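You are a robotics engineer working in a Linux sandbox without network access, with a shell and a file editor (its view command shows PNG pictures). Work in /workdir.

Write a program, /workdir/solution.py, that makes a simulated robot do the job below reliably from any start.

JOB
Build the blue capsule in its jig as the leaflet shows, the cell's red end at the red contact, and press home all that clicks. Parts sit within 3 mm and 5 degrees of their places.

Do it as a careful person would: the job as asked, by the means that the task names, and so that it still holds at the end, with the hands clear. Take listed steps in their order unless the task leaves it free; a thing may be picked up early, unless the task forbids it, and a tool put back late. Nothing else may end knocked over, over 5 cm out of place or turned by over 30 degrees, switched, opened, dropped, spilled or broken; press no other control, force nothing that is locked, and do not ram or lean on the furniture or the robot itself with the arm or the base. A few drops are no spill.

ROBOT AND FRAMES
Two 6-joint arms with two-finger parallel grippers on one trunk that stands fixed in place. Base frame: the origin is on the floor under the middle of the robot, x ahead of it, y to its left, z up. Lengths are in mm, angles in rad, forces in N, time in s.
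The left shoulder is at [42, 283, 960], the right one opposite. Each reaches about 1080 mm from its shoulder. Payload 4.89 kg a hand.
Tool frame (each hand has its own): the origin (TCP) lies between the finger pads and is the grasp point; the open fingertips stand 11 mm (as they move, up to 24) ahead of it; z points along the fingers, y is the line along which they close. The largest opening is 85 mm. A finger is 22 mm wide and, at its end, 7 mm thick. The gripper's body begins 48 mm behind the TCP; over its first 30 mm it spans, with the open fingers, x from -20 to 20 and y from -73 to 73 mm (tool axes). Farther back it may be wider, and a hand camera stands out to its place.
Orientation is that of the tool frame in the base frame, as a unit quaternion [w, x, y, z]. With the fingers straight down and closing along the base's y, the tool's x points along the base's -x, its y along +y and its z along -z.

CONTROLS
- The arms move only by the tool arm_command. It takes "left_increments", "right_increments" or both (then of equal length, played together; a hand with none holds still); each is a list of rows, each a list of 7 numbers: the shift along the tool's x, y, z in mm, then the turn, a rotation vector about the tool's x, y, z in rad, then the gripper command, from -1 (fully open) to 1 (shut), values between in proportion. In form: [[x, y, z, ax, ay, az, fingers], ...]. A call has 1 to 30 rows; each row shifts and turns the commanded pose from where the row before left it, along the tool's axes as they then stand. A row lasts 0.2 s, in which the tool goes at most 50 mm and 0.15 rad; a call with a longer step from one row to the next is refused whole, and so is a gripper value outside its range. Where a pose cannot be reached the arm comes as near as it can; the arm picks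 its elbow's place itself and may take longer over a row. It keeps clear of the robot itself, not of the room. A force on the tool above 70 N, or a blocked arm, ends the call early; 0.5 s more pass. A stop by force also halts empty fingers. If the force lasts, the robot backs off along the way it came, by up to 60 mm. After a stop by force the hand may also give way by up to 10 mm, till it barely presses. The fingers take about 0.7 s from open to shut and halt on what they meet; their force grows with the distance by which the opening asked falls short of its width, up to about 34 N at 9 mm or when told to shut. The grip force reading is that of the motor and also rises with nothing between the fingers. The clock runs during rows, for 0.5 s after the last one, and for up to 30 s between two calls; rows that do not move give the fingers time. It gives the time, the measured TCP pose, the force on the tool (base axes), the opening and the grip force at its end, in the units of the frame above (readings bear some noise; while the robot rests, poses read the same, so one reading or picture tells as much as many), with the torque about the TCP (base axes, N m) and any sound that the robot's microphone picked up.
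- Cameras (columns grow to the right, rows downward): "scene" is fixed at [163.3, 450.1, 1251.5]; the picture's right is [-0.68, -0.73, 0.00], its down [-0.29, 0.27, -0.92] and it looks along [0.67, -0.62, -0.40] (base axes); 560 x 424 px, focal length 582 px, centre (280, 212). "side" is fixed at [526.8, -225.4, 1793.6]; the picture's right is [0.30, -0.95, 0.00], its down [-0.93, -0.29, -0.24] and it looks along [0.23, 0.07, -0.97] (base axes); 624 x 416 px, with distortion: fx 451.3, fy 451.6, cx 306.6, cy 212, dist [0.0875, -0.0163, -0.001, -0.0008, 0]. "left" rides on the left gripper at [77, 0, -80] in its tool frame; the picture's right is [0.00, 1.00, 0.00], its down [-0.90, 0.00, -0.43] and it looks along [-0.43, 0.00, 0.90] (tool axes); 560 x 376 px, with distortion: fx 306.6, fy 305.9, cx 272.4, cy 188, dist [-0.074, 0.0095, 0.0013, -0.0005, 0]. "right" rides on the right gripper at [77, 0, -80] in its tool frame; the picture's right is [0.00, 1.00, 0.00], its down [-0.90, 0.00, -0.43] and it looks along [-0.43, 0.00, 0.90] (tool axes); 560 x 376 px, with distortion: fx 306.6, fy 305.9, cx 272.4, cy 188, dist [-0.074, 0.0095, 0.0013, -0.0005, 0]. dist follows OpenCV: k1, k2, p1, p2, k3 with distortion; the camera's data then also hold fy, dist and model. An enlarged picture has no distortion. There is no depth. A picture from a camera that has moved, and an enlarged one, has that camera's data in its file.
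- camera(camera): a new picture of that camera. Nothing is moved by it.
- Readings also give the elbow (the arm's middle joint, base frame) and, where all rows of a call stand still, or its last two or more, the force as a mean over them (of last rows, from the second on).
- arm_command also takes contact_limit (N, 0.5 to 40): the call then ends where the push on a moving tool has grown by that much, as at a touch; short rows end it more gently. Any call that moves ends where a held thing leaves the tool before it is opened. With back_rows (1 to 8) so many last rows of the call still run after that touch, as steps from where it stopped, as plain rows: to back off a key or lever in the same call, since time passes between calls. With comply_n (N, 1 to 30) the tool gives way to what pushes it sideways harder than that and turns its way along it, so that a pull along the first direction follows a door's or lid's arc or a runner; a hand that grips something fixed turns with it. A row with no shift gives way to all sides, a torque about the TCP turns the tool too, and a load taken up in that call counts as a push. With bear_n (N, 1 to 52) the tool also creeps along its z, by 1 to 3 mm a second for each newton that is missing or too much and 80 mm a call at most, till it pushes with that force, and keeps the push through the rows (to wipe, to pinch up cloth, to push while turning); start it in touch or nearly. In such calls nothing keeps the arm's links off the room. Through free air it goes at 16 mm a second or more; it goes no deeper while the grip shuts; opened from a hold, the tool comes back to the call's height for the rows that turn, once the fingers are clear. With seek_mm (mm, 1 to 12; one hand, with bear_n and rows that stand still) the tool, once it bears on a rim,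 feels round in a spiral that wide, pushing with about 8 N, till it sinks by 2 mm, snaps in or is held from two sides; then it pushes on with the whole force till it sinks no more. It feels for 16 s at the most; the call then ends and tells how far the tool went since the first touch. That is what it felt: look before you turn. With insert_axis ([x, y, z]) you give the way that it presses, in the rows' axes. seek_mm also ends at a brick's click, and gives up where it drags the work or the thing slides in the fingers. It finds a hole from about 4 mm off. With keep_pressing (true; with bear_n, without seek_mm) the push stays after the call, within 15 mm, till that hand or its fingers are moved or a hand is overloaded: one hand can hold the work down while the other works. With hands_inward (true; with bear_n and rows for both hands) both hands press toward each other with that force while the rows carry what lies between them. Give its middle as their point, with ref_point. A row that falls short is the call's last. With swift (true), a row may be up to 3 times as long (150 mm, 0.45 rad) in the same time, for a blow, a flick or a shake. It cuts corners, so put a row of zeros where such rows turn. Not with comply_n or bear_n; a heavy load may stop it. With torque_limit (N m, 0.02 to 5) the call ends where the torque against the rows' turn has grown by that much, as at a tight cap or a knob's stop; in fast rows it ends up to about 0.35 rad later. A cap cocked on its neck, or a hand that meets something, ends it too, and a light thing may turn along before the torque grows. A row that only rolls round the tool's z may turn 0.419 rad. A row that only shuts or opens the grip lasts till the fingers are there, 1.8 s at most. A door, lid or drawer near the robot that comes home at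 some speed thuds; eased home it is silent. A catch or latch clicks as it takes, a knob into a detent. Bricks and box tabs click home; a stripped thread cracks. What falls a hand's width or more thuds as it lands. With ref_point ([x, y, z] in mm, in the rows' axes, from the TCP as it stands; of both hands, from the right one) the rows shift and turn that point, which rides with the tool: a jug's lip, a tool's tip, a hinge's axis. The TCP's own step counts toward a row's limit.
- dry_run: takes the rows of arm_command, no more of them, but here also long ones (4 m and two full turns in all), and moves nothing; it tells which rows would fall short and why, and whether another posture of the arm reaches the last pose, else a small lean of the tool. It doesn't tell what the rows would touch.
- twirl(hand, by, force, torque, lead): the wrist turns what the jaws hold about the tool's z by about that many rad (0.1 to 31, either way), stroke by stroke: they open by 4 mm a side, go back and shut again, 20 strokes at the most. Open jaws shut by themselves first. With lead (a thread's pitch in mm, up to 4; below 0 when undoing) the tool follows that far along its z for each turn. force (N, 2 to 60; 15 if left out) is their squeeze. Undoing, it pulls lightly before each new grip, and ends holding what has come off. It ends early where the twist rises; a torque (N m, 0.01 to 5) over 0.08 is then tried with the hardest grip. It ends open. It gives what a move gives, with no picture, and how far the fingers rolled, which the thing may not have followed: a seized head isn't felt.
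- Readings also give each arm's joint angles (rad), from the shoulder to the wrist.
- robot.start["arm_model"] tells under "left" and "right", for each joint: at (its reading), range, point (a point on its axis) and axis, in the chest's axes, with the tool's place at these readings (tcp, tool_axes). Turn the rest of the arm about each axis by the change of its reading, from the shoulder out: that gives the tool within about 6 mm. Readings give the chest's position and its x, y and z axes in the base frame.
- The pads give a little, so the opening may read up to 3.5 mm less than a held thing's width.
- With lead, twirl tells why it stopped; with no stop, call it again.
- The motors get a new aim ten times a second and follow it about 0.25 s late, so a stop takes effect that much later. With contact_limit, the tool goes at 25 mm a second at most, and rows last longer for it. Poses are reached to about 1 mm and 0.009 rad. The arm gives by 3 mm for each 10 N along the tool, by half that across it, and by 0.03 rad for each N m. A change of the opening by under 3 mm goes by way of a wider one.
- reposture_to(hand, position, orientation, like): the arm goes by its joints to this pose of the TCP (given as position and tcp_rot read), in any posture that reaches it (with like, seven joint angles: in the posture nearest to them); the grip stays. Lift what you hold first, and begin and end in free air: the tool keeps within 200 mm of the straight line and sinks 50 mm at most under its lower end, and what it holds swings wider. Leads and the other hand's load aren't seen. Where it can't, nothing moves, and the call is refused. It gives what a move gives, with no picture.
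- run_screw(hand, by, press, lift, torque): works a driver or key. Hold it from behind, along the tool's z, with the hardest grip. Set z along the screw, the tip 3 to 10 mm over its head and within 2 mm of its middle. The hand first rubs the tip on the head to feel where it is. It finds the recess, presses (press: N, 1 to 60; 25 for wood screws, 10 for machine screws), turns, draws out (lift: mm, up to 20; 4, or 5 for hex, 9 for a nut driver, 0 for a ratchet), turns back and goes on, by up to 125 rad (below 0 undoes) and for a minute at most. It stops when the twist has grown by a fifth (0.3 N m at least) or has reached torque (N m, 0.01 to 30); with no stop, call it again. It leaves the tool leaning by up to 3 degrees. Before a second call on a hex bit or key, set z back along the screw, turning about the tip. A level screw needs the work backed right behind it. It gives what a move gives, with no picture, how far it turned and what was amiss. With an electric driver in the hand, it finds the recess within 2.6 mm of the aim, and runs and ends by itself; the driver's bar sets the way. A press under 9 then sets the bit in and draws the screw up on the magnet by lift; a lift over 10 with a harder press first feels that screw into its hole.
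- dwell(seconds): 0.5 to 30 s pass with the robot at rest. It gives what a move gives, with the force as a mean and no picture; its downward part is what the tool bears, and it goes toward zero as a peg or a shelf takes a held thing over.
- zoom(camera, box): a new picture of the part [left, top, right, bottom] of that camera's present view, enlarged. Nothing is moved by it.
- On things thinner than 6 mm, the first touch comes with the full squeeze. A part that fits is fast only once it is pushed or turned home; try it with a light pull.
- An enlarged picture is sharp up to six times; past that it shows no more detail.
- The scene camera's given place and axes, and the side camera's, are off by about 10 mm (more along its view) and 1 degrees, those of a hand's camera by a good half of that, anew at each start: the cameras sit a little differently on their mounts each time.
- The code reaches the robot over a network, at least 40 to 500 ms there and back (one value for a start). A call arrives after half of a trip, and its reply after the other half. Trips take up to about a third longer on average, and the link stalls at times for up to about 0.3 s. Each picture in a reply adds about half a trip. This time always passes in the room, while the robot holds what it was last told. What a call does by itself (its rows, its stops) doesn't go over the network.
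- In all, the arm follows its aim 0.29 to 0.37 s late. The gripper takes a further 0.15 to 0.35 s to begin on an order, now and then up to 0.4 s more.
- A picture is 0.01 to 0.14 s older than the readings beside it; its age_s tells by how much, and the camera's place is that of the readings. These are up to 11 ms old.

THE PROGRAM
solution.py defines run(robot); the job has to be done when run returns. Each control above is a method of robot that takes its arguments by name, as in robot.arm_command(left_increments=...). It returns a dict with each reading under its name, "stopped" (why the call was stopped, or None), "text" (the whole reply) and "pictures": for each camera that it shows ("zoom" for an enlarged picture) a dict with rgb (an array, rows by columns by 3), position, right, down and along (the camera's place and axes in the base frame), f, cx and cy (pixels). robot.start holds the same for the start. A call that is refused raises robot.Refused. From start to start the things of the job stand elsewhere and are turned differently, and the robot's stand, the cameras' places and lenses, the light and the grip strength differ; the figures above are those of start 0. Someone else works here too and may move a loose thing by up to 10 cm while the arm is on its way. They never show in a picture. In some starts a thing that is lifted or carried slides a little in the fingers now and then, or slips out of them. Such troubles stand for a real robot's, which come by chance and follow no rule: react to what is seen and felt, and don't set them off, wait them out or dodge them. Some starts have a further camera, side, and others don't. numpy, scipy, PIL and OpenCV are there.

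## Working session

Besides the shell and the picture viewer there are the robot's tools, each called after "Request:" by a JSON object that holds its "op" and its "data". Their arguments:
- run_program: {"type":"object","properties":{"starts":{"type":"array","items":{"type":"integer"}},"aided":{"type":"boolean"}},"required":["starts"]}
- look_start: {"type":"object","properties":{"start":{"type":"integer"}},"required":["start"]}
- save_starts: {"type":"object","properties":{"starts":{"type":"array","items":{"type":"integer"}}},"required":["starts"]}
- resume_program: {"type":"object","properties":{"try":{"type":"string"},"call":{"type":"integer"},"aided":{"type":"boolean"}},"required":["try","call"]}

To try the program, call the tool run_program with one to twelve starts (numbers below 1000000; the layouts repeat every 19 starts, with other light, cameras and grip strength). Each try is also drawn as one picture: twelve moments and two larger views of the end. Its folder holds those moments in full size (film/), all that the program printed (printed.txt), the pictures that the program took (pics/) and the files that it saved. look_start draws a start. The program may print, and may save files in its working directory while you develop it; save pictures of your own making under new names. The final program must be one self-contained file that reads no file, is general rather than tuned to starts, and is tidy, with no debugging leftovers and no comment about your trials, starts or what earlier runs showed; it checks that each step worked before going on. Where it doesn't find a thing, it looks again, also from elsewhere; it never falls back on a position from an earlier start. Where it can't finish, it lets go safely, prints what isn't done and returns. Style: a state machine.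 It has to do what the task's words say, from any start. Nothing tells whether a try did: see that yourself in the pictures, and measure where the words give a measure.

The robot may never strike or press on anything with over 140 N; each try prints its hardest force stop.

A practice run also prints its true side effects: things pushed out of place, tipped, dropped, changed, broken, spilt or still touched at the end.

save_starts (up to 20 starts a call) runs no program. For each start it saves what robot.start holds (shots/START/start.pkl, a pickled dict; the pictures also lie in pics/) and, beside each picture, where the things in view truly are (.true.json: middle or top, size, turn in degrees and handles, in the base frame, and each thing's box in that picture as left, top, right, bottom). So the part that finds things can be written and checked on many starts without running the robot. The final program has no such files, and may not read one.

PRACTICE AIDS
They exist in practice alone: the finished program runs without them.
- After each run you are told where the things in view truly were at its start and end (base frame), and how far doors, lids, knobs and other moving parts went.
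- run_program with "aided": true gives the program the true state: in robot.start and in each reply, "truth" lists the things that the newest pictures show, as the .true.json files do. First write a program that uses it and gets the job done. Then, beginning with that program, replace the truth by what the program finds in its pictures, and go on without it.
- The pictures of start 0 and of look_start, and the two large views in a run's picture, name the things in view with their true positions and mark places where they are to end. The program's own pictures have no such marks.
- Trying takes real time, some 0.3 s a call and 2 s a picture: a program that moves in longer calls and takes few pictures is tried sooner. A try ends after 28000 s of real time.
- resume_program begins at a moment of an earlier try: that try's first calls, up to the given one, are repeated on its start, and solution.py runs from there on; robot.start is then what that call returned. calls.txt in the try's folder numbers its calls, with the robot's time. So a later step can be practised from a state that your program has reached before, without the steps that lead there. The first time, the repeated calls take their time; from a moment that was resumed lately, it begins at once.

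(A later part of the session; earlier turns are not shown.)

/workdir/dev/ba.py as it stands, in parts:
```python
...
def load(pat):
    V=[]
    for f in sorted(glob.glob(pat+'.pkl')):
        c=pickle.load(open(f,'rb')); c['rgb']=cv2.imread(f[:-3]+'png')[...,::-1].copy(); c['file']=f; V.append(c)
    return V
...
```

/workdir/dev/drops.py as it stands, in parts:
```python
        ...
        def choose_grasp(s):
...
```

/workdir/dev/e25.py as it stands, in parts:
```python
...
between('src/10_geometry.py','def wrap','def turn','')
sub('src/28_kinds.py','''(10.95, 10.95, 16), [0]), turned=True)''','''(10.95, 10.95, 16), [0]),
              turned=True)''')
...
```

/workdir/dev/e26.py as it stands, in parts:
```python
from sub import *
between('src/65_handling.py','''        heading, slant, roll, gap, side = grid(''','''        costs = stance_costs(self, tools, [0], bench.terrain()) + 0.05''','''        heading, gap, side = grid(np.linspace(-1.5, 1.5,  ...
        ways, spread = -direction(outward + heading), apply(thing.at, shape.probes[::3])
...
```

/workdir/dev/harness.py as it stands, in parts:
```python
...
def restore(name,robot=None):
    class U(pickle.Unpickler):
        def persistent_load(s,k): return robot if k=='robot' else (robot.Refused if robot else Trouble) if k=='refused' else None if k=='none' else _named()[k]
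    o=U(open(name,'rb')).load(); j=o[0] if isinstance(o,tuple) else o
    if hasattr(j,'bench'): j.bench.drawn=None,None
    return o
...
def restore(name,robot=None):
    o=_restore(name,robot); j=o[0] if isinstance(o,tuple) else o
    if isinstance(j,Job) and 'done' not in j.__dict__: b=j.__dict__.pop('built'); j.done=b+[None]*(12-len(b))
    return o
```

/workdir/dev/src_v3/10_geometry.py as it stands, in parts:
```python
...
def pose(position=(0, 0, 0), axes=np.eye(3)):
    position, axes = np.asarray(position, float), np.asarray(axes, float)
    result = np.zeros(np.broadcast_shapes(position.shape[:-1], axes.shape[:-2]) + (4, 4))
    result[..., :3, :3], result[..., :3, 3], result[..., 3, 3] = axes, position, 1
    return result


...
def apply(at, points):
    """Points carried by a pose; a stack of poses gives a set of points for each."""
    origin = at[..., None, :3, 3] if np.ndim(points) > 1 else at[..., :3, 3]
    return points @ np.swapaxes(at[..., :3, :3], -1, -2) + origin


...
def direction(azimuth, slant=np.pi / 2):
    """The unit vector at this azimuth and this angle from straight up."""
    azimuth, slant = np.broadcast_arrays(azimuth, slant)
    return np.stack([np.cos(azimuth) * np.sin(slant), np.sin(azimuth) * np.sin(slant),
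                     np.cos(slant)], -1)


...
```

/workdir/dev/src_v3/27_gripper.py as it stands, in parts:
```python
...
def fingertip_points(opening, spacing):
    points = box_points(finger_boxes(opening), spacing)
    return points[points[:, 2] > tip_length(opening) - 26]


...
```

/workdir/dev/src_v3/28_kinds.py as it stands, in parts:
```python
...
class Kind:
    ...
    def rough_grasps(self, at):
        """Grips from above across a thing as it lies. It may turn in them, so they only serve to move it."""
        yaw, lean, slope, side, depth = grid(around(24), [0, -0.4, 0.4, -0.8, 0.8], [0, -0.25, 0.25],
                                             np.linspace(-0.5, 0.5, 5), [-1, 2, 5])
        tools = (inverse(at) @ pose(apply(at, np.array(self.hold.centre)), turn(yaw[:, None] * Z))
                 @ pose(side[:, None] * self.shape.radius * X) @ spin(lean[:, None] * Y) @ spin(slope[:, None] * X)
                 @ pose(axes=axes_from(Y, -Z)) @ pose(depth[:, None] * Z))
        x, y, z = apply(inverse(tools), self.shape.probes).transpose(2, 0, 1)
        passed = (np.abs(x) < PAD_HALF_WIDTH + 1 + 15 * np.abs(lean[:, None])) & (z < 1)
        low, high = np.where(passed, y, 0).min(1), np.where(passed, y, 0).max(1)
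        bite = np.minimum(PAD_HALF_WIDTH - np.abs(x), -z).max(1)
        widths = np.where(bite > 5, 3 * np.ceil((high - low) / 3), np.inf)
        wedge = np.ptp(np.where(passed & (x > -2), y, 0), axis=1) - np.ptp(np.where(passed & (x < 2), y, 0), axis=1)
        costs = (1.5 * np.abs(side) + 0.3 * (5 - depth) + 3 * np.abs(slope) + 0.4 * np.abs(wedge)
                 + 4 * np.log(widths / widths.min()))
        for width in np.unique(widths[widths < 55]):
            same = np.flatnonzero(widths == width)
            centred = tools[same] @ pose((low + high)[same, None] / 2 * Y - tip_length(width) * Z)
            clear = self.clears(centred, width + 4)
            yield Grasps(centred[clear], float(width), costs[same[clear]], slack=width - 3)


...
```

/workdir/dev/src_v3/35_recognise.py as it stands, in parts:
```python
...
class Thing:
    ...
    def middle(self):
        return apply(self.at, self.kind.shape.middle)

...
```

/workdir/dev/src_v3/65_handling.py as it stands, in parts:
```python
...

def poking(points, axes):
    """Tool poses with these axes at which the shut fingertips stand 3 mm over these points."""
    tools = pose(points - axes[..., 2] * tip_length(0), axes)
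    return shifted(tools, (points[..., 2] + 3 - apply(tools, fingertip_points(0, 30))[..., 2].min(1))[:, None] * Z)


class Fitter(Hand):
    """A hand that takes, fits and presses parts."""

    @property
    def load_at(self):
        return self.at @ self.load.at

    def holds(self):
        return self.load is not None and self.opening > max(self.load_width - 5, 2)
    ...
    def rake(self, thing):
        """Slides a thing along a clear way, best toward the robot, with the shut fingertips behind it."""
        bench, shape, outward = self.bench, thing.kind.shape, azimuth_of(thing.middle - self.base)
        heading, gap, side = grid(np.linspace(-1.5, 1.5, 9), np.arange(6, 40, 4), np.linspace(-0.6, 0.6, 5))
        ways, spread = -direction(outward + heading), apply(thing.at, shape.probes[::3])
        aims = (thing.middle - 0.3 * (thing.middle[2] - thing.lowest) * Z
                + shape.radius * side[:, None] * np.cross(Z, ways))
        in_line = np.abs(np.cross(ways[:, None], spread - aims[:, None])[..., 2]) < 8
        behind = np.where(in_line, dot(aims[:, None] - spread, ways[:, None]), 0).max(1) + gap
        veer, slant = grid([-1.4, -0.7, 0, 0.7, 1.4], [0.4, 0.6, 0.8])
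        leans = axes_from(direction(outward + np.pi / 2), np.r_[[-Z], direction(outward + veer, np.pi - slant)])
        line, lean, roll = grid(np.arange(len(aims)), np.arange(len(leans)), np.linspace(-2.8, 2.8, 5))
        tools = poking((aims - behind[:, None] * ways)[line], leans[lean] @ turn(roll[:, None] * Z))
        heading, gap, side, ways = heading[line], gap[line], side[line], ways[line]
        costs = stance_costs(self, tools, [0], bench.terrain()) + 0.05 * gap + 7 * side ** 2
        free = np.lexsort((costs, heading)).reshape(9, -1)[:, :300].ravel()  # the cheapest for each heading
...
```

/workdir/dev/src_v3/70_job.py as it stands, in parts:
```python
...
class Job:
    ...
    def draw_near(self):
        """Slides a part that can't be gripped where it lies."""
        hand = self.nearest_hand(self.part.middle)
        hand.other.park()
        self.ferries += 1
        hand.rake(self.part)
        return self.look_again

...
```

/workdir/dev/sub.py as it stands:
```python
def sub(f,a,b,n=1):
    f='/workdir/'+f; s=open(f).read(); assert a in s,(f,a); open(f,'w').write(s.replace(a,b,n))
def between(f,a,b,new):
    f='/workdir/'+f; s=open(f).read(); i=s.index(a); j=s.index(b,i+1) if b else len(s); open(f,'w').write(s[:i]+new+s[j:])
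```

```bash
cd /workdir; cat src/55_scout.py src/35_recognise.py; du -sh runs shots dev 2>/dev/null; du -s runs/* | awk '{split($2,a,"_"); s[a[1]]+=$1} END {for(k in s) printf "%s %dM\n", k, s[k]/1024}' | sort | tr '\n' ';'
```

```text
# ---------------------------------------------------------------------- finding things

WORK_AREA = np.array([[540.0, -760.0], [1160.0, 470.0]])  # what the two arms reach of a table ahead


def within(points, area):
    return ((points[..., :2] > area[0]) & (points[..., :2] < area[1])).all(-1)


def crossing(eye_a, rays_a, eye_b, rays_b):
    """Where pairs of rays come nearest to each other, and how near."""
    normals = np.cross(rays_a, rays_b)
    reach = dot(np.cross(eye_b - eye_a, rays_b), normals) / np.maximum(dot(normals, normals), 1e-9)
    gap = dot(unit(normals), eye_b - eye_a)
    return eye_a + rays_a * reach[..., None] + unit(normals) * gap[..., None] / 2, np.abs(gap)


def table_colour(views, level):
    colours = []
    for view in views:
        pixels = np.stack(grid(*(np.arange(0, size, 5) for size in view.size)), -1)
        colours.append(view.colours(pixels[None, within(view.on_level(pixels, level), WORK_AREA)])[0])
    colours = np.concatenate(colours)
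    return np.median(colours[colours[:, 1] > np.percentile(colours[:, 1], 40)], 0)


def stereo_points(first, second):
    """The places of the small marks that both views show."""
    sift = cv2.SIFT_create(contrastThreshold=0.02)
    (marks_a, codes_a), (marks_b, codes_b) = (
        sift.detectAndCompute(cv2.cvtColor(view.picture["rgb"], cv2.COLOR_RGB2GRAY), None)
        for view in (first, second))
    pairs = np.array([(marks_a[best.queryIdx].pt, marks_b[best.trainIdx].pt)
                      for best, rival in cv2.BFMatcher().knnMatch(codes_a, codes_b, 2)
                      if best.distance < 0.8 * rival.distance]).reshape(-1, 2, 2)
    points, gaps = crossing(first.eye, first.rays(pairs[:, 0]), second.eye, second.rays(pairs[:, 1]))
    return points[gaps < 12]


def leaflet_shape(points, level):
    """The leaflet is the one tall thing near the work: a leaning sheet on a stand."""
    points = points[(points[:, 2] > level + 30) & within(points, WORK_AREA + [[0, 0], [250, 0]])]
    if len(points) < 20:
        raise Trouble("the leaflet is not in sight")
    a, b, c = points[np.random.default_rng(0).integers(len(points), size=(3, 500))]
    normals = unit(np.cross(b - a, c - a))
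    flat = (np.abs(dot(points - a[:, None], normals[:, None])) < 8) & (length(normals[:, :2]) > 0.7)[:, None]
    points = points[flat[flat.sum(1).argmax()]]
    points = points[cKDTree(points).query(points, 3)[0][:, -1] < 60]
    if len(points) < 20:
        raise Trouble("the leaflet is not in sight")
    normal = np.linalg.svd(points - points.mean(0))[2][-1]
    sheet = pose(points.mean(0), axes_from(Z, normal * -np.sign(normal[0])))
    across, up, _ = apply(inverse(sheet), points).T
    foot = (level - sheet[2, 3]) / sheet[2, 1]
    left, right, top = across.min() - 25, across.max() + 25, up.max() + 25
    faces = box("white", (left + right) / 2, (foot + top) / 2, (right - left) / 2, (top - foot) / 2, -1, 0)
    return Shape([(apply(sheet, corners), paint) for corners, paint in faces[-1:]])


def blobs(view, paint, smallest, largest, level, narrowest=1):
    """The middle pixels of the patches of a paint whose area, in square mm, is in this range."""
    mask = likeness(view.tones(view.image[::2, ::2] / np.float32(256)), PAINT[paint]) > 0.5
    mask[mask] = view.inside(2 * np.argwhere(mask)[:, ::-1])
    mask = cv2.morphologyEx(mask.astype(np.uint8), cv2.MORPH_OPEN, np.ones((narrowest, narrowest)))
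    _, _, stats, middles = cv2.connectedComponentsWithStats(mask)
    middles, areas = 2 * middles[1:], 4.0 * stats[1:, cv2.CC_STAT_AREA]
    areas *= (apply(inverse(view.at), view.on_level(middles, level))[:, 2] / view.focal) ** 2
    middles = middles[(areas > smallest) & (areas < largest)]
    return middles[view.shows(view.on_level(middles, level))]


def convex(mask):
    filled = mask.astype(np.uint8)
    if mask.any():
        cv2.fillConvexPoly(filled, cv2.convexHull(cv2.findNonZero(filled)), 1)
    return filled > 0


class Panorama(View):
    """Enlarged pictures from one place, joined into one that looks straight down on an area."""

    PER_MM = 1.8

    def __init__(self, hand, area, level):
        eye = apply(hand.at @ hand.camera.mount, np.zeros(3))
        x, y = (np.arange(low, high, 1 / self.PER_MM, np.float32) for low, high in area.T)
        ground = np.stack(np.broadcast_arrays(x, y[::-1, None], np.float32(level)), -1)
        whole = hand.picture([0, 0, *hand.camera.size])
        hand.bench.screen([whole], eye, np.inf, but=hand.bench.things)
        coarse = ground[::8, ::8]
        image = whole.colours(whole.pixels(ground))
        self.mask = whole.shows(coarse.reshape(-1, 3)).reshape(coarse.shape[:2])
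        table = likeness(whole.tones(image[::8, ::8]) * np.float32([0.8, 1, 1]), PAINT["table"]) > 0.5
        table = ndimage.binary_opening(table & self.mask, iterations=2)
        self.mask &= ndimage.binary_dilation(convex(table), iterations=4)
        image, wanted = image / whole.exposure, self.mask.copy()
        for _ in range(8):
            if wanted.mean() < 0.015:
                break
            need = ndimage.uniform_filter(wanted * 1.0, (40, 58), mode="constant")
            need = ndimage.gaussian_filter(need, 5, mode="constant") * wanted
            view = hand.look(coarse.reshape(-1, 3)[need.argmax()], 215)
            pixels = view.pixels(ground)
            new = view.inside(pixels)
            image[new] = view.colours(pixels)[new] / view.exposure
            wanted &= ~new[::8, ::8]
        picture = {"rgb": np.clip(image, 0, 255).astype(np.uint8), "position": eye, "down": -Y, "along": -Z,
                   "f": self.PER_MM * (eye[2] - level), "cx": self.PER_MM * (eye[0] - x[0]) + 0.5,
                   "cy": self.PER_MM * (y[-1] - eye[1]) + 0.5}
        camera = Camera(picture)
        camera.table_colour = hand.camera.table_colour
        super().__init__(camera, picture, whole.hands)

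    def inside(self, pixels):
        columns, rows = np.clip(pixels / 8 + 0.5, 0, np.array(self.mask.shape[::-1]) - 1).astype(int).T
        return super().inside(pixels) & self.mask[rows, columns]

    def rings(self):
        """For two small radii, the middle pixels of round outlines and how round they are."""
        field = Patch.edge_field(self.tones(self.image / np.float32(256)))
        y, x = np.mgrid[-27:28, -27:28]
        found = {}
        for radius in (7.2, 10.8):
            ring = np.exp(-0.5 * (np.hypot(x, y) / self.PER_MM - radius) ** 2) / (2 * np.pi * radius * self.PER_MM)
            score = sum(cv2.filter2D(field[..., i], -1, ring * wave(2 * np.arctan2(y, x)))
                        for i, wave in enumerate((np.cos, np.sin)))
            peaks = (score > 0.25) & (score == cv2.dilate(score, np.ones((31, 31))))
            found[radius] = list(zip(np.argwhere(peaks)[:, ::-1], score[peaks]))
        return found

    def leads(self, kind, level):
        """Pixels at which a thing of this kind may lie, each with how likely that is."""
        size = kind.shape.radius
        leads = [(pixel, 0.45) for pixel in blobs(self, kind.paints[0], 0.2 * size ** 2, 4 * size ** 2, level,
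                                                  41 if kind in BLOCKS else 1)]
        if size < 27:
            leads += self.rings[min(self.rings, key=lambda radius: abs(radius - kind.hold.halves[1]))]
        square = np.stack(grid(*[np.linspace(-0.35, 0.35, 9)] * 2), -1) * size * self.PER_MM
        for pixel, form in leads:
            tones = self.tones(self.colours((pixel + square)[None]))
            share = sum(likeness(tones, PAINT[paint]).mean() for paint in kind.paints)
            if share > 0.15:
                yield pixel, form * min(2 * share, 1)


def views_of(views, place, radius, most=3):
    """Those of the views that show most of what lies round a place."""
    probes = place + all_directions(24)[:13] * radius * [0.8, 0.8, 0.3]
    shares = np.array([view.shows(probes).mean() for view in views])
    return [views[i] for i in np.argsort(-shares)[:most] if shares[i] > max(0.3, 0.7 * shares.max())]


def overlap(a, b):
    """Whether two things claim the same room. Parts may lie on the jig or on a block, and in the shell."""
    small, large = sorted((a, b), key=lambda thing: thing.kind.shape.radius)
    low, high = large.kind.shape.corners.min(0) + 2, large.kind.shape.corners.max(0) - 2
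    high[2] = (np.inf if small.kind in BLOCKS else high[2] + 3 if large.kind in PARTS
               else 13 if large.kind in BLOCKS else 0)
    inner = apply(inverse(large.at), small.middle)
    return bool(((inner > low) & (inner < high)).all()) or length((a.middle - b.middle) * [1, 1, 0.6]) < 11


def sightings(bench, views, kind, wanted, barred=()):
    """The things of a kind that some panoramas show away from the barred places, the surest first."""
    doubtful = [thing for thing in bench.things if thing.kind in PARTS and thing.grade < SURE_GRADE]
    terrain, leads, tried, found = bench.terrain(but=bench.things if kind in BLOCKS else doubtful), [], [], []
    flat = [thing for thing in bench.things if thing.kind in BLOCKS]
    for view in bench.screen(views, np.zeros(3), np.inf, but=flat + doubtful):
        for pixel, odds in view.leads(kind, bench.level):
            ray = view.on_level(pixel, bench.level + np.arange(60, 9, -2)[:, None])
            leads.append((odds, ray[np.r_[ray[:-1, 2] < terrain.heights(ray[:-1], 1) + 10, True].argmax()]))
    doubt = 8 + 0.2 * kind.shape.radius
    for _, place in sorted(leads, key=lambda lead: -lead[0]):
        if len(tried) >= 40 or sum(thing.grade > SURE_GRADE for thing in found) >= wanted:
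            break
        taken = tried + [thing.middle for thing in bench.things + found
                         if thing.kind is kind or thing.kind in PARTS and thing.grade > 0.85]
        if any(length(place - old) < doubt for old in taken):
            continue
        tried.append(place)
        chosen = views_of(views, place, kind.shape.radius)
        if chosen:
            thing = recognise(kind, chosen, place, doubt, bench.level, terrain)
            rivals = [other for other in bench.things + found if other.grade >= thing.grade
                      or other.kind.shape.radius > 1.5 * kind.shape.radius]
            if (thing.grade > LEAST_GRADE + 0.15 * (kind in BLOCKS)
                    and all(length((thing.middle - old)[:2]) > 12 for old in barred)
                    and not any(overlap(thing, other) for other in rivals)):
                found = [other for other in found if not overlap(thing, other)] + [thing]
    return sorted(found, key=lambda thing: -thing.grade)[:wanted]


def sameness(sights, views, point, enough=0.8):
    """A cost for looking at a point from nearly where it has been seen from already."""
    return 2 * np.max([np.zeros(len(sights))]
                      + [enough - angle_between(sights, view.eye - point) for view in views], 0)
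# ------------------------------------------------------------------------- recognising

LEAST_GRADE, SURE_GRADE = 0.25, 0.7


class Thing:
    """Something of a known kind at a pose; the grade tells how well the pictures bear it out."""

    def __init__(self, kind, at, grade=1.0):
        self.kind, self.at, self.grade = kind, at, grade

    @property
    def middle(self):
        return apply(self.at, self.kind.shape.middle)

    @property
    def lowest(self):
        return apply(self.at, self.kind.shape.corners)[:, 2].min()


def guesses(kind, views, place, doubt, floor, keep=10):
    """Rough fits of a kind near a place, all different and the best first."""
    patches = [Patch(view, place, kind.shape.radius + doubt + 4) for view in views]
    things = []
    for at, score in zip(*search(kind.shape, patches, kind.turns, place, doubt, floor, keep)):
        if not any(kind.alike(at, thing.at, 2.5, 0.3) for thing in things):
            things.append(Thing(kind, at, score))
    return things


def fitted(kind, views, at, reaches=(2, 1.2, 0.7, 0.4), **options):
    at, support = refine(kind.shape, views, at, reaches, **options)
    return Thing(kind, at, support * colour_fit(kind, views, at))


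def recognise(kind, views, place, doubt, floor, terrain=None, flaw=lambda thing: 0):
    """The best exact fit of a kind near a place; it may also lie the other way round.

    A thing neither sinks into the floor nor floats over the terrain, and a block stands flat.
    The flaw is what else tells against a fit.
    """
    def fit(at):
        reaches = (6, 4, 2, 1.2, 0.7, 0.4)[2 * (kind.shape.radius < 60):]
        if kind in BLOCKS:
            at = pose([*at[:2, 3], floor], swing(at[:3, 2], Z) @ at[:3, :3])
            return fitted(kind, views, at, reaches, least_share=0.7, loose=(20, 20, 0.3, 0.001, 0.001, 1))
        thing = fitted(kind, views, at, reaches, least_share=0.7)
        upside_down = kind.nearest(thing.at, pose())[2, 2] < -0.7
        gap = terrain.headroom(apply(thing.at, kind.shape.points), 2) if terrain else 0
        thing.grade -= 0.1 * max(floor - 2.5 - thing.lowest, 0) + 0.02 * max(gap - 6, 0) + 0.06 * upside_down
        thing.grade -= flaw(thing)
        return thing

    rough = guesses(kind, views, place, doubt, floor)
    if terrain and rough[0].grade < 0.3 - 0.1 * (views[0].lights == SHADY):
        return Thing(kind, rough[0].at, 0.0)
    rough = [thing for thing in rough if thing.grade > 0.8 * rough[0].grade]
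    best = best_of(fit(thing.at) for thing in rough[:3])
    if best.grade < 0.55 < rough[0].grade:
        best = best_of([best] + [fit(thing.at) for thing in rough[3:]])
    if best.grade < LEAST_GRADE or kind not in PARTS:
        return best
    return best_of([best] + [fit(best.at @ flip) for flip in kind.flips[:1 if kind.turned else 3]])


def legs_astray(view, at):
    """Whether a view from the side shows the beeper's legs elsewhere than this pose has them."""
    anchor(view, BEEPER.shape, at)
    evidence = []
    for spun in at @ spin(around(36)[:, None] * Z / 2):
        trace = Trace(BEEPER.shape, view, spun, 1500)
        trace.weight = trace.weight * (trace.points[:, 2] < LEG_ROOTS[:, 2].max())
        if trace.weight.any():
            trace.match(spun, 0.5)
        evidence.append((trace.support() - 0.4) * trace.weight.sum() if trace.weight.any() else 0)
    return max(evidence) > max(evidence[-1], *evidence[:2]) + 3


def best_of(things):
    return max(things, key=lambda thing: thing.grade)
57G	runs
95M	shots
3.6M	dev
runs/002 6M;runs/004 14M;runs/005 20M;runs/006 126M;runs/007 4M;runs/008 205M;runs/009 40M;runs/010 35M;runs/011 58M;runs/012 250M;runs/013 4M;runs/014 172M;runs/015 21M;runs/016 55M;runs/017 8M;runs/018 354M;runs/019 2696M;runs/020 4863M;runs/021 4M;runs/022 4M;runs/023 6030M;runs/024 62M;runs/025 3M;runs/026 3M;runs/027 3M;runs/028 3M;runs/029 6777M;runs/030 3M;runs/031 3M;runs/032 7083M;runs/033 671M;runs/034 7749M;runs/035 10762M;runs/036 605M;runs/037 8593M;runs/038 577M;
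```

```bash
cd /workdir; for r in 019 020 023 029 032 034; do rm -f runs/${r}_start*/k0*.pkl runs/${r}_start*/k1*.pkl; done; df -h /workdir | tail -1; cat runs/033*/printed.txt runs/036*/printed.txt runs/038*/printed.txt | cut -c1-110 | sort | uniq -c | sort -rn; ls runs/037_start221 | grep -E 'v0(46|47|56|57)'; ls runs/037_start222 | grep -E 'v02[4-7]'; sed -n '/^\[467\]/,/^\[479\]/p' runs/037_start221/log.txt | cut -c1-200; sed -n '/^\[262\]/,/^\[275\]/p' runs/037_start222/log.txt | cut -c1-200; cat dev/mont.py
```

```text
/dev/vda        252G   45G   37G  55% /
      9 draw_near: there is no way to take the upper shell
      3 pick: the cell slipped out of the fingers
      2 set_down: the left arm was stopped: stopped in row 8 (left hand): the held thing left the tool; the commanded 
      2 pick: the push pin is no longer where it was
      2 draw_near: there is no way to take the push pin
      2 draw_near: there is no way to take the beeper module
      2 carry: the right arm was stopped: stopped in row 10 (right hand): the held thing left the tool; the commanded 
      1 set_down: the left arm was stopped: stopped in row 18 (left hand): the held thing left the tool; the commanded
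      1 push_home: the drying cartridge sticks 2 mm above its seat
      1 pick: the sensor slipped out of the fingers
      1 pick: the sensor is no longer where it was
      1 pick: the rubber buffer is no longer where it was
      1 pick: the logger board is no longer where it was
      1 pick: the grip on the push pin failed
      1 pick: the drying cartridge is no longer where it was
      1 locate: the right arm finds no clear way
      1 insert: the upper shell met something over its seat
      1 find_legs: the beeper module slipped out of the fingers
      1 carry: the right arm was stopped: stopped in row 8 (right hand): the held thing left the tool; the commanded p
      1 carry: the right arm was stopped: stopped in row 7 (right hand): the held thing left the tool; the commanded p
      1 carry: the right arm was stopped: stopped in row 17 (right hand): the held thing left the tool; the commanded 
      1 carry: the right arm was stopped: stopped in row 14 (right hand): the held thing left the tool; the commanded 
      1 carry: the right arm was stopped: stopped in row 13 (right hand): the held thing left the tool; the commanded 
      1 carry: the right arm was stopped: stopped in row 12 (right hand): the held thing left the tool; the commanded 
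      1 carry: the right arm was stopped: stopped in row 11 (right hand): the held thing left the tool; the commanded 
      1 carry: the left arm was stopped: stopped in row 19 (left hand): the held thing left the tool; the commanded po
      1 Not done: upper shell, push pin, push pin, rubber bung
      1 Not done: push pin, rubber bung
      1 Not done: beeper module, radio module, upper shell, push pin, push pin, rubber bung
v0467_loc.jpg
v0479_loc.jpg
v0560_loc.jpg
v0573_loc.jpg
v0249_loc.jpg
v0262_loc.jpg
v0275_loc.jpg
[467]   located beeper module [1012.3  -57.   746.5] yaw -29.0 tilt 89.9 0.80 moved [0.91 0.28 0.16]
[467] STATE choose_grasp 6 cpu 69 clock 754.00
[467] STATE draw_near 6 cpu 71 clock 754.00
[467]   rake 0.11 [-0.08 -1.   -0.  ] 80.00 18 9 2.80 0.00
[473] STATE look_again 6 cpu 72 clock 771.50
[479]   located beeper module [1006.7  -39.5  745.6] yaw -23.2 tilt 85.3 0.00 moved [-0.22 89.39 -0.28]
[262]   located cell [1055.5   -3.1  748.8] yaw 6.7 tilt 90.2 0.82 moved [  8.51 -17.84   0.11]
[262] STATE choose_grasp 0 cpu 62 clock 513.20
[262] STATE draw_near 0 cpu 64 clock 513.20
[262]   rake 4.02 [-0.42  0.91 -0.  ] 50.00 6 9 2.80 0.60
[269] STATE look_again 0 cpu 64 clock 537.60
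[275]   located cell [1055.5   -2.9  748.6] yaw 6.6 tilt 90.2 0.82 moved [  8.54 -18.23  -0.2 ]
import sys,cv2,numpy as np
def mont(files,cols,out='/workdir/dev/m.png',flip=False,scale=1,label=False):
    ims=[cv2.imread(f) if isinstance(f,str) else f for f in files]
    h,w=ims[0].shape[:2]; w=int(w*scale);h=int(h*scale)
    ims=[cv2.resize(i[::-1,::-1] if flip else i,(w,h),interpolation=cv2.INTER_AREA if scale<1 else cv2.INTER_CUBIC) for i in ims]
    if label:
        for i,f in zip(ims,files): cv2.putText(i,f.split('/')[-1][:-4],(3,14),0,0.5,(0,255,255),1)
    while len(ims)%cols: ims.append(ims[0]*0)
    cv2.imwrite(out,np.vstack([np.hstack(ims[i:i+cols]) for i in range(0,len(ims),cols)]))
if __name__=='__main__':
    o=sys.argv[1].split(',')
    mont(sys.argv[2:],int(o[0]),flip='f' in o,scale=float(o[1]),label='l' in o)
```

View /workdir/runs/037_start222/film.png

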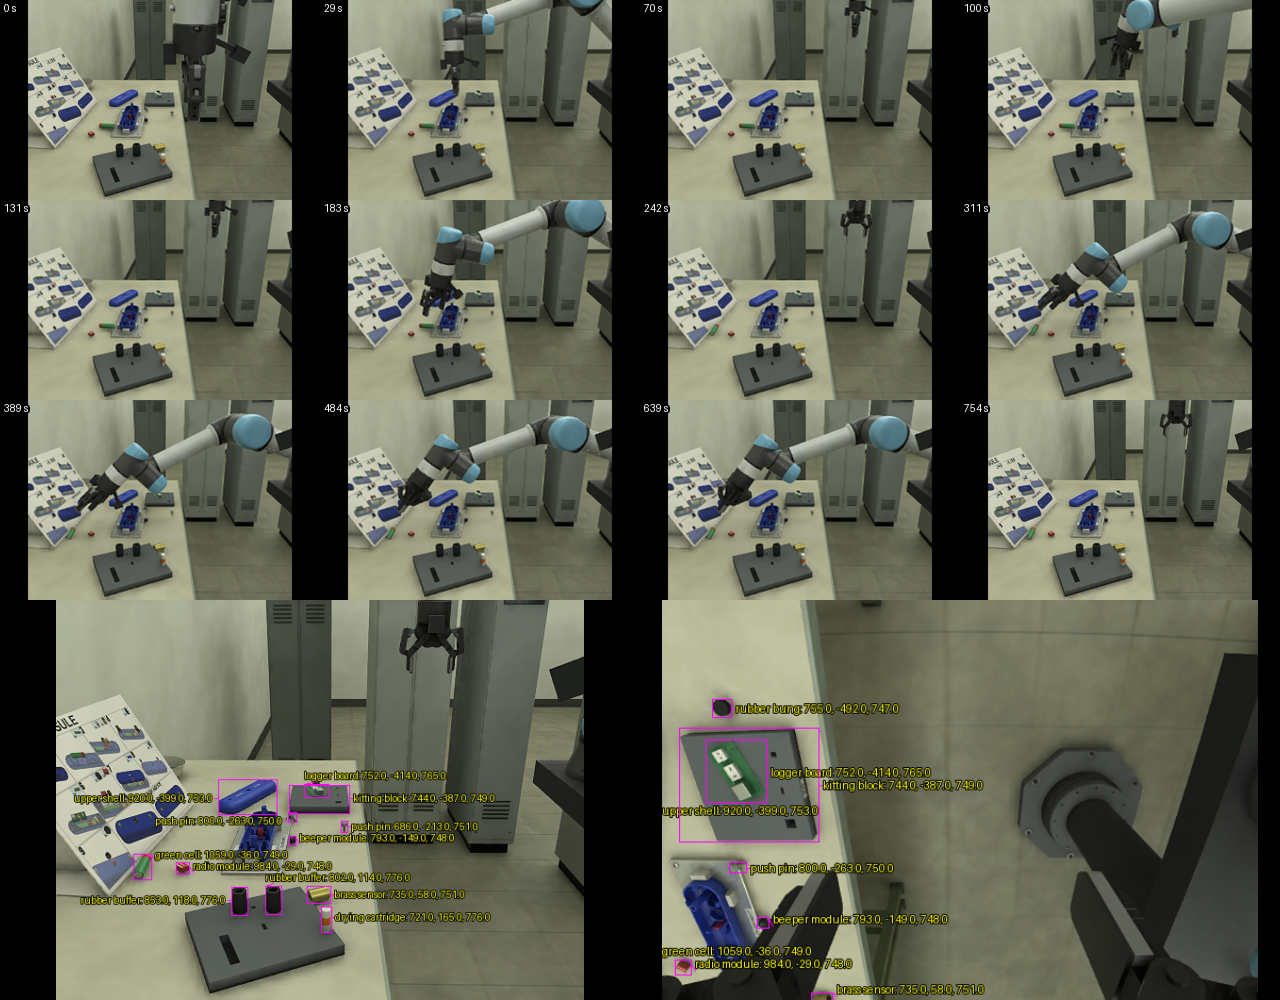

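```bash
cd /workdir; cat src/27_gripper.py | sed -n 1,64p; cat dev/sub.py dev/dt.py; cat dev/t30.py | head -50; python - <<'E'
import re,glob,json
# lowest middle of parts standing in/on blocks, from the saved true places
out={}
for f in glob.glob('/workdir/shots/*/pics/*.true.json'):
    d=json.load(open(f)); d=d if isinstance(d,list) else d.get('things',d)
    for t in d:
        m=t.get('middle')
        if m: out.setdefault(t['name'] if 'name' in t else str(t.keys()),set()).add(round(m[2]))
for k,v in out.items(): print(k,sorted(v))
E
```

```text
# ----------------------------------------------------------------------------- gripper

FULL_OPENING = 85.0
PAD_HALF_WIDTH, PAD_LENGTH, PAD_THICKNESS, PAD_CORNER = 11.0, 37.0, 7.0, 4.5
CAMERA_MOUNT = pose([77, 0, -80], axes_from([-0.9027, 0, -0.4302], [-0.4302, 0, 0.9027]))


def tip_length(opening):
    """How far the fingertips stand ahead of the TCP: they swing on an arc."""
    return np.sqrt(57.15 ** 2 - (opening / 2 - 5.9) ** 2) - 32.8


def finger_boxes(opening):
    """The pads and their backs, as boxes (pose, half sizes) in the tool frame."""
    half, tip = opening / 2, tip_length(opening)
    pad = (PAD_HALF_WIDTH, PAD_THICKNESS / 2, PAD_LENGTH / 2)
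    return [piece for side in (-1, 1) for piece in (
        (pose([0, side * (half + pad[1]), tip - pad[2]]), pad),
        (pose([0, side * (half + 10), tip - 22]), (7.5, 3, 15.5)))]


def body_boxes(opening):
    """The fingers' links, the palm and the housing, as boxes in the tool frame."""
    half, tip = opening / 2, tip_length(opening)
    boxes = [(pose([0, 0, -74]), (20, 42, 26)), (pose([0, 0, -130]), (36, 36, 30)),
             (pose([-42, 0, -102]), (11, 16, 18))]
    links = [((half + 7, tip - 44), (13, -79), 18), ((half + 7, tip - 44), (half + 26, tip - 50), 14),
             ((half + 26, tip - 50), (57 + half / 4, -63 - half / 1.8), 14)]
    for side in (-1, 1):
        for start, end, half_width in links:
            start, end = (np.array([0, side * y, z]) for y, z in (start, end))
            boxes.append((pose((start + end) / 2, axes_from(X, end - start)),
                          (6.5, half_width, length(end - start) / 2 + 6)))
    return boxes


def box_points(boxes, spacing):
    """Points on a regular mesh over the faces of these boxes."""
    points = []
    for at, halves in boxes:
        mesh = np.stack(grid(*(np.linspace(-1, 1, 2 + int(2 * half / spacing)) for half in halves)), -1)
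        points.append(apply(at, mesh[np.abs(mesh).max(1) == 1] * halves))
    return np.concatenate(points)


@functools.lru_cache(64)
def fingertip_points(opening, spacing):
    points = box_points(finger_boxes(opening), spacing)
    return points[points[:, 2] > tip_length(opening) - 26]


@functools.lru_cache(64)
def body_points(opening):
    return box_points(body_boxes(opening) + [(CAMERA_MOUNT @ pose([0, 0, -19]), (15, 15, 17))], 22)


def hand_points(opening):
    return np.r_[box_points(finger_boxes(opening), 25), body_points(opening)]


def gripper_triangles(opening, margin=0.6):
    return triangles_of([face for at, halves in finger_boxes(opening) + body_boxes(opening)
                         for x, y, z in [np.add(halves, margin)]
                         for face in loft("any", [(-z, x, y, 0), (z, x, y, 0)], at)])
def sub(f,a,b,n=1):
    f='/workdir/'+f; s=open(f).read(); assert a in s,(f,a); open(f,'w').write(s.replace(a,b,n))
def between(f,a,b,new):
    f='/workdir/'+f; s=open(f).read(); i=s.index(a); j=s.index(b,i+1) if b else len(s); open(f,'w').write(s[:i]+new+s[j:])
# dev tools
import sys,glob,pickle,time,builtins; sys.path.insert(0,'/workdir/dev')
import lib
from lib import *
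from ba import load
from mont import mont
np.set_printoptions(suppress=True,precision=3,linewidth=200)
P0=pickle.load(open('/workdir/shots/0/start.pkl','rb'))['pictures']['right']
def newcam(): return Camera(P0)
def views(pat,cam): return [View(cam,c,c['hands'] if 'hands' in c else apply(tool_pose(c),gripper_triangles(c.get('opening',85)))) for c in load(pat)]
def draw(view,items,k=1,gamma=1,found=False):
    im=cv2.resize(((view.picture['rgb'][...,::-1]/255.)**gamma*255).astype('uint8'),None,fx=k,fy=k,interpolation=cv2.INTER_CUBIC)
    for shape,at in items:
        t=Trace(shape,view,at,900)
        if len(t.index)<2: continue
        t.match(at,.5)
        good=(np.abs(t.offset)<max(1.2,.35*t.per_mm))&(t.score>.1)
        for p,g in zip(view.pixels(apply(at,t.points)),good):
            cv2.circle(im,tuple((((p+.5)*k-.5)*8).astype(int)),6,(0,255,255) if g else (255,0,255),-1,cv2.LINE_AA,3)
    return im
def fitdims(build,par,sets,free=None,reaches=(1.5,1,.7,.5,.4,.3),spacing=1.013,prior=.5,fixpose=False):
    """sets: list of [views, pose]; updates par and poses"""
    free=free or list(par); p0=dict(par)
    for reach in reaches:
        S=Shape(build(**par),spacing); D=[]
        for k in free:
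            for e in (1e-7,-1e-7):
                S2=Shape(build(**dict(par,**{k:par[k]+e})),spacing)
                if len(S2.edge_points)==len(S.edge_points) and abs(S2.edge_points-S.edge_points).max()<1e-5: break
            else: print('bad',k); S2=S
            D.append((S2.edge_points-S.edge_points)/e)
        D=np.array(D); n=len(free); N=n+6*len(sets)
        H=np.diag(np.r_[np.full(n,1/prior**2),np.full(N-n,1e12 if fixpose else 1e-3)]); g=H@np.r_[[par[k]-p0[k] for k in free],np.zeros(N-n)]; sup=[];ms=[]
        for i,(vs,at) in enumerate(sets):
            for t in traces_of(S,vs,at,1500):
                for r in ((.5,.4) if reach<.8 else ()):
                    t.match(at,r); m,w,_,_=t.equations(at,at[:3,3]); A=t.across; t.slip=-np.linalg.solve(A.T@(A*w[:,None])+np.eye(2)*4,A.T@(m*w))
                t.match(at,reach); miss,w,bp,_=t.equations(at,at[:3,3]); J=np.zeros((len(miss),N))
                J[:,:n]=np.einsum('ni,kni->nk',bp[:,:3]@at[:3,:3],D[:,t.index]); J[:,n+6*i:n+6*i+6]=bp
                A=t.across; B=J.T@(A*w[:,None]); Ci=np.linalg.inv(A.T@(A*w[:,None])+np.eye(2)*4); H+=J.T@(J*w[:,None])-B@Ci@B.T; g+=J.T@(miss*w)-B@Ci@(A.T@(miss*w)); miss=miss+A@t.slip; sup.append(t.support()); ms.append(np.median(abs(miss))/t.per_mm)
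        s=-np.linalg.solve(H,g)*1.2
        for k,d in zip(free,s): par[k]+=d
        for i,st in enumerate(sets): st[1]=nudged(st[1],s[n+6*i:n+6*i+6],st[1][:3,3])
    sd=np.sqrt(np.diag(np.linalg.inv(H)))
    print('support %.2f med %.3f'%(np.mean(sup),np.mean(ms)),', '.join(f'{k}={par[k]:.2f}'+('?' if e>.08 else '') for k,e in zip(free,sd)))
    return Shape(build(**par),spacing)
def pstr(at): return f"{at[:3,3].round(2)} yaw {np.degrees(azimuth_of(at[:3,0])):.2f} tilt {np.degrees(angle_between(at[:3,2],Z)):.2f}"
def cstr(c): return f"{c.error[:3,3].round(2)} {(rotvec(c.error[:3,:3])*1000).round(1)}"
import json
def pic(f,cam):
    c=json.load(open(f[:-4]+'.json')); c={k:np.array(v) if isinstance(v,list) else v for k,v in c.items()}; c['rgb']=cv2.imread(f)[...,::-1].copy()
    return View(cam,c,np.zeros((0,3,3)))
def zooms(run):
    calls=[int(l.split()[0]) for l in open(run+'/calls.txt') if 'zoom' in l]
    fs=sorted(glob.glob(run+'/pics/*_zoom.png'),key=lambda f:int(f.split('/')[-1][:-9])); assert len(fs)==len(calls),(len(fs),len(calls))
    return dict(zip(calls,fs))
def recal(run,shell_xy):
    """cameras (right, left) and shell pose of a run without logs"""
    z=zooms(run); fs=list(z.values()); cams=[]; shell=None
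    for i,name in enumerate(('right','left')):
        c=json.load(open(f'{run}/pics/000_{name}.json')); c['rgb']=cv2.imread(f'{run}/pics/000_{name}.png')[...,::-1]; cam=Camera(c)
        cam.table_colour=table_colour([pic(f,cam) for f in fs[2-2*i:4-2*i]],750)
        vs=[pic(f,cam) for f in fs[4+9*i:13+9*i]]
        for v in vs: v.hands=v.screens=apply(v.tool,gripper_triangles(85))
        at=pose([*shell_xy,748],turn(-Z*np.pi/2))
        at,_=refine(SHELL_HULL,vs,at,(28,22,17,13,10,7,5,3),cameras=[cam]); at,_=refine(LOWER_SHELL.shape,vs,at,(3,2,1,.7),cameras=[cam]); at,s=refine(LOWER_SHELL.shape,vs,at,(2,1,.7,.5,.3,.3),cameras=[cam])
        shell=at if shell is None else shell; cam.offset+=apply(shell,LOWER_SHELL.shape.middle)-apply(at,LOWER_SHELL.shape.middle); cams.append(cam); print(name,round(s,2),cstr(cam))
    return z,cams,shell
# every stable pose of each part: what is planned?
from dt import *
from scipy.spatial import ConvexHull
lib.log=lambda *a: None
def stable(kind):
    P=kind.shape.corners; T=kind.shape.triangles; v=dot(T[:,0],np.cross(T[:,1],T[:,2])); com=(T.sum(1)/4*v[:,None]).sum(0)/v.sum()
    if kind.round: com[:2]=0
    H=ConvexHull(P); out={}
    for s,e in zip(H.simplices,H.equations):
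        n=e[:3]; q=com-n*(n@com+e[3]); a,b,c=P[s]; w=np.linalg.lstsq(np.c_[b-a,c-a],q-a,rcond=None)[0]
        if w.min()>=-1e-6 and w.sum()<=1+1e-6:
            R=swing(-n,Z) if n[2]<.999 else turn(np.pi*X); key=(round(np.degrees(angle_between(-n,Z))/8),0 if kind.turned else round(abs(n[0])*2))
            out.setdefault(key,R)
    return [out[k] for k in sorted(out)]
F={}
for f in sorted(glob.glob('runs/032_start154/s*.pkl')):
    j,st=restore(f)
    if st=='pick' and j.part.kind not in F: F[j.part.kind]=f
for kind,f in F.items():
    if sys.argv[1:] and not any(w in kind.name for w in sys.argv[1:]): continue
    for R in stable(kind):
      for yaw in (0.3,2.2,4.1):
        j,st=restore(f); spot=next(j.resting_places(kind.rest))[0]; m=apply(spot,kind.shape.middle)
        at=pose(axes=turn(yaw*Z)@R); at=shifted(at,np.r_[m[:2]-apply(at,kind.shape.middle)[:2],j.bench.level-apply(at,kind.shape.corners)[:,2].min()])
        j.part.at=at; t0=time.time(); out=f'{kind.name[:8]} t{np.degrees(kind.tilt(at)):.0f}'
        for n in range(5):
            j.ferries=n; s=j.choose_grasp()
            if s.__name__!='pick': out+=' '+s.__name__; break
            out+=f' -({j.plan.cost:.1f},w{j.plan.width:.0f},l{np.degrees(angle_between(j.plan.pick[:3,2],-Z)):.0f})-> '
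            if j.plan.goal is None: out+='SEAT'; break
            j.part.at=j.plan.goal; d=j.part.lowest-j.bench.level; j.part.at=shifted(j.part.at,-d*Z); out+=f't{np.degrees(kind.tilt(j.plan.goal)):.0f}'+(f'+{d:.0f}' if d>1 else '')
        print(out,'%.0fs'%(time.time()-t0),flush=True)
        if kind.tilt(at)<.1: break
```

```bash
cd /workdir; ls shots | tr '\n' ' '; f=$(find shots -name '*.true.json' | head -1); echo $f; head -c 400 $f; python - <<'E'
import glob,json
out={}
for f in glob.glob('/workdir/shots/**/*.true.json',recursive=True):
    d=json.load(open(f)); d=d if isinstance(d,list) else next(v for v in d.values() if isinstance(v,list))
    for t in d:
        m=t.get('middle')
        if m: out.setdefault(t.get('name') or t.get('what'),set()).add(round(m[2]))
print()
for k,v in out.items(): print(k,sorted(v))
E
cat src/50_hand.py | sed -n 1,123p
```

```text
0 1 10 1015 11 12 13 14 15 16 17 18 19 2 20 3 32 34 38 4 5 6 7 8 9 shots/3/pics/000_side.true.json
{"time_s": 0.0, "things": [{"name": "rubber buffer", "centre": [935.0, -116.0, 758.0], "size": [23.0, 23.0, 36.0], "yaw": -113.0, "tilt": 0, "foot_top_z": [740.0, 776.0], "box": [366, 176, 379, 193]}, {"name": "rubber buffer", "centre": [916.0, 206.0, 751.0], "size": [23.0, 23.0, 36.0], "yaw": 80.0, "tilt": 90, "foot_top_z": [737.0, 765.0], "box": [239, 99, 258, 118]}, {"name": "brass sensor", "ce
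# ------------------------------------------------------------------------------- hands

FLYING_HEIGHT, ARMS_APART = 20.0, 115.0


def camera_aims(*angles):
    """Turns of a camera that put its target so many rad right of and below the picture's middle."""
    return turn(np.array([[down, -right, 0] for right, down in angles]))


CAMERA_AIMS = camera_aims((0, -0.15), (0, -0.38), (0, 0.1), (-0.45, -0.2), (0.45, -0.2))


class Hand(Arm):
    """An arm that finds its way over the bench, past the other arm and with its load."""

    def __init__(self, robot, name, bench):
        super().__init__(robot, name)
        self.bench, self.other = bench, None
        self.home = pose([480, -470, 1050] * self.mirror, FINGERS_DOWN)
        self.load = None  # the thing in the fingers, with its pose in the tool frame
        self.load_width = 0.0

    def bulk(self, at):
        """Centres of balls that cover the hand as well as the arm."""
        hand = np.array([[0, 0, -10], [0, 40, -65], [0, -40, -65], [60, 0, -100]])
        return np.concatenate([apply(at, hand), self.balls(at)], -2)

    def gap(self, at):
        """How near the balls of the two arms come, centre to centre, allowing for the stouter upper arms."""
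        gaps = length(self.bulk(at)[..., None, :] - self.other.bulk(self.other.at))
        gaps[..., -4:, :] -= 40
        gaps[..., -4:] -= 40
        return gaps.min((-2, -1))

    def headroom(self, at, openings):
        """How far all of the arm and its load stay above the things near them."""
        points = [hand_points(opening) for opening in openings]
        if self.load:
            points.append(apply(self.load.at, self.load.kind.shape.points[:200]))
        terrain, points = self.bench.terrain(), apply(at, np.concatenate(points))
        unseen = self.bench.unseen - 15 * bool(self.load)  # parts are carried low, so that they can't fall far
        return np.min([terrain.headroom(points, 15), terrain.headroom(self.balls(at), 50) - 45,
                       points[..., 2].min(-1) - self.bench.level - unseen], 0)

    def route(self, goal, opening):
        """Rows that lead to the goal over all that is in between; None if there is no way."""
        halfway = self.path(self.aim, goal, split=2)
        halfway = halfway[len(halfway) // 2 - 1]
        detours = [shifted(at, shift * self.mirror) for at in (halfway, self.aim)
                   for shift in ((-120, 0, 0), (-240, 0, 30), (-100, -150, 60))]
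        least_gap, step = min(ARMS_APART, self.gap(self.aim)) - 8, 25 if self.load else 40
        for stops in [[self.aim, goal]] + [[self.aim, detour, goal] for detour in detours]:
            way = np.concatenate([stops[:1]] + [self.path(*leg, step, 4) for leg in itertools.pairwise(stops)])
            lack = np.maximum(FLYING_HEIGHT - self.headroom(way, {self.opening, opening}), 0)
            away = np.abs(np.arange(0, len(way), 4)[:, None] - np.arange(len(way)))
            lift = (lack - 5 * np.maximum(away - 3, 0)).max(1)
            rows = shifted(way[::4], lift[:, None] * Z)
            if lift.max() < 200 and ((self.spare_reach(rows) > 0) & (self.gap(rows) > least_gap))[1:].all():
                rise = self.path(self.aim, rows[0], 20) if lift[0] > 2 else []
                return [*rise, *rows[1:], *(self.path(rows[-1], goal, 20) if lift[-1] else [])]
        return None

    def travel(self, goal, opening=None, insist=True):
        """Flies to the goal; if need be, the other arm makes way first."""
        rows = self.route(goal, self.opening if opening is None else opening)
        if rows is not None:
            return self.fly(rows, opening)
        if not insist:
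            raise Trouble(f"the {self.name} arm finds no clear way")
        self.other.park(insist=False)
        self.travel(goal, opening, insist=False)

    def park(self, insist=True):
        if length(self.aim[:3, 3] - self.home[:3, 3]) > 20:
            roll = np.clip(self.angles(self.aim)[3], -2, 2)
            self.travel(self.compose(self.home[:3, 3], *roll * Z), insist=insist)

    def vantages(self, point, distances, wish, aims=CAMERA_AIMS):
        """Poses from which the camera has a clear sight of a point, with their costs, best first.

        wish gives a cost for each pose and the direction from the point to its camera.
        """
        azimuth, slant, distance = grid(around(16), [0.02, 0.3, 0.55, 0.8, 1.05, 1.2, 1.3], distances)
        sights = direction(azimuth, slant)
        lines = point + sights[:, None] * np.arange(35, 200, 5)[:, None]
        room = self.bench.terrain().headroom(lines, 4)
        clear = room >= min(0, room.max() - 12)
        sight, roll, aim = grid(np.flatnonzero(clear), around(16), np.arange(len(aims)))
        sights, distance = sights[sight], distance[sight]
        axes = axes_from(Y + 0.01 * X, -sights) @ turn(roll[:, None] * Z) @ aims[aim]
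        tools = pose(point + sights * distance[:, None], axes) @ inverse(self.camera.mount)
        travel = (length(np.transpose(self.angles(tools)[1:]) - self.angles(self.aim)[1:])
                  + length(tools[:, :3, 3] - self.aim[:3, 3]) / 300)
        costs = (wish(tools, sights) + 2 * np.abs(np.log(distance / distances[0])) + 0.15 * travel
                 + 0.3 * angle_between(tools[:, :3, 2], -Z) ** 2 + 0.3 * angle_between(aims[aim, 2], Z))
        order = np.flatnonzero(self.spare_reach(tools) > 8)
        order = order[np.argsort(costs[order])]
        for batch in np.array_split(order, len(order) // 200 + 1):
            free = ((self.gap(tools[batch]) > ARMS_APART + 10)
                    & (self.headroom(tools[batch], [FULL_OPENING]) > FLYING_HEIGHT))
            yield from zip(costs[batch[free]], tools[batch[free]])

    def go_and_see(self, point, distances, wish, aims=CAMERA_AIMS):
        for _, tool in itertools.islice(self.vantages(point, distances, wish, aims), 0, 200, 8):
            rows = self.route(tool, FULL_OPENING)
            if rows:
                return self.fly(rows, FULL_OPENING)
        raise Trouble(f"the {self.name} camera can't get a sight of {np.round(point)}")

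    def picture(self, box):
        picture = self.robot.zoom(camera=self.name, box=[float(side) for side in box])["pictures"]["zoom"]
        hands = [apply(hand.at, gripper_triangles(hand.opening)) for hand in (self, self.other)]
        return View(self.camera, picture, np.concatenate(hands))

    def faces(self, point):
        return angle_between(apply(inverse(self.at @ self.camera.mount), point), Z) < 0.6

    def look(self, point, span, lights=PLAIN):
        """A picture of what lies round a point, span mm high."""
        view = self.picture(self.camera.box(self.at, point, span))
        view.lights = lights
        return view
```

```bash
cd /workdir; export OMP_NUM_THREADS=1; python - <<'E'
import glob,json
out={}
for f in glob.glob('/workdir/shots/**/*.true.json',recursive=True):
    for t in json.load(open(f))['things']: out.setdefault(t['name'],set()).add((round(t['centre'][2]),t['tilt']))
for k,v in out.items(): print(k,sorted(v))
E
cd dev; cat > e27.py <<'E'
from sub import *
sub('src/28_kinds.py','widths[widths < 55]','widths[widths < 75]')
between('src/65_handling.py','def poking','class Fitter','''def poking(points, axes):
    """Tool poses with these axes at which the lowest end of the shut fingertips stands 3 mm over these points."""
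    tips = fingertip_points(0, 30) @ axes.transpose(0, 2, 1)
    lowest = tips[..., 2].min(1)
    weights = np.exp((lowest[:, None] - tips[..., 2]) / 6)[..., None]
    return pose(points - np.c_[(weights * tips[..., :2]).sum(1) / weights.sum(1), lowest - 3], axes)


''')
sub('src/65_handling.py','''        ways, spread = -direction(outward + heading), apply(thing.at, shape.probes[::3])
        aims = (thing.middle - 0.3 * (thing.middle[2] - thing.lowest) * Z
                + shape.radius * side[:, None] * np.cross(Z, ways))
''','''        ways, spread = -direction(outward + heading), apply(thing.at, shape.probes[::3])
        breadths = np.ptp(np.cross(Z, ways) @ spread.T, axis=1)
        aims = [*thing.middle[:2], thing.lowest + 1] + (side * breadths / 2)[:, None] * np.cross(Z, ways)
''')
E
python e27.py; cd ..; bash dev/build.sh dev/harness.py dev/drops.py; cat > dev/t50.py <<'E'
from dt import *
lib.log=lambda *a: print('   ',*a)
for f in sys.argv[1:]:
    j,st=restore('runs/'+f+'.pkl')
    if j.part not in j.bench.things: j.bench.things.append(j.part)
    t=time.time(); j.ferries=0; s=j.choose_grasp(); print(f,st,j.part.kind.name,j.part.middle,s.__name__,'%.1fs'%(time.time()-t))
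    if s.__name__=='draw_near':
        class Stop(Exception): pass
        def tr(self,goal,*a,**k): print('    start',goal[:3,3]); raise Stop
        Fitter.travel=tr; Fitter.park=lambda *a,**k:None
        try: j.draw_near()
        except Stop: pass
        except Trouble as e: print('   ',e)
E
python dev/t50.py 037_start221/s0467 037_start222/s0262 037_start216/s0206 037_start223/s0654
```

```text
rubber buffer [(751, 90), (752, 90), (758, 0), (769, 90), (776, 0)]
brass sensor [(751, 90), (757, 0), (775, 0)]
drying cartridge [(747, 90), (758, 0), (776, 0)]
logger board [(747, 0), (751, 7), (757, 36), (763, 26), (765, 0)]
green cell [(749, 0), (749, 11), (749, 67), (749, 134), (749, 156), (749, 161), (749, 163), (753, 11)]
radio module [(747, 90), (748, 0), (748, 180)]
beeper module [(748, 0), (760, 1), (760, 5)]
upper shell [(753, 0)]
push pin [(750, 37), (751, 0), (751, 180), (756, 3)]
rubber bung [(747, 0), (748, 57)]
kitting block [(749, 0)]
lower shell [(771, 0)]
037_start221/s0467 draw_near beeper module [1016.075  -50.145  746.485] draw_near 4.8s
      rake 4.025266670359226 [-0.426  0.905 -0.   ] 80.0 10 9 2.8 0.6
    start [1010.     -69.943  799.36 ]
037_start222/s0262 draw_near cell [1059.251  -35.256  748.673] draw_near 1.7s
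    there is no way to take the cell
037_start216/s0206 recover drying cartridge [823.849 -71.578 759.678] draw_near 2.0s
    there is no way to take the drying cartridge
037_start223/s0654 recover beeper module [ 825.024 -172.518  760.98 ] draw_near 2.4s
    there is no way to take the beeper module
```

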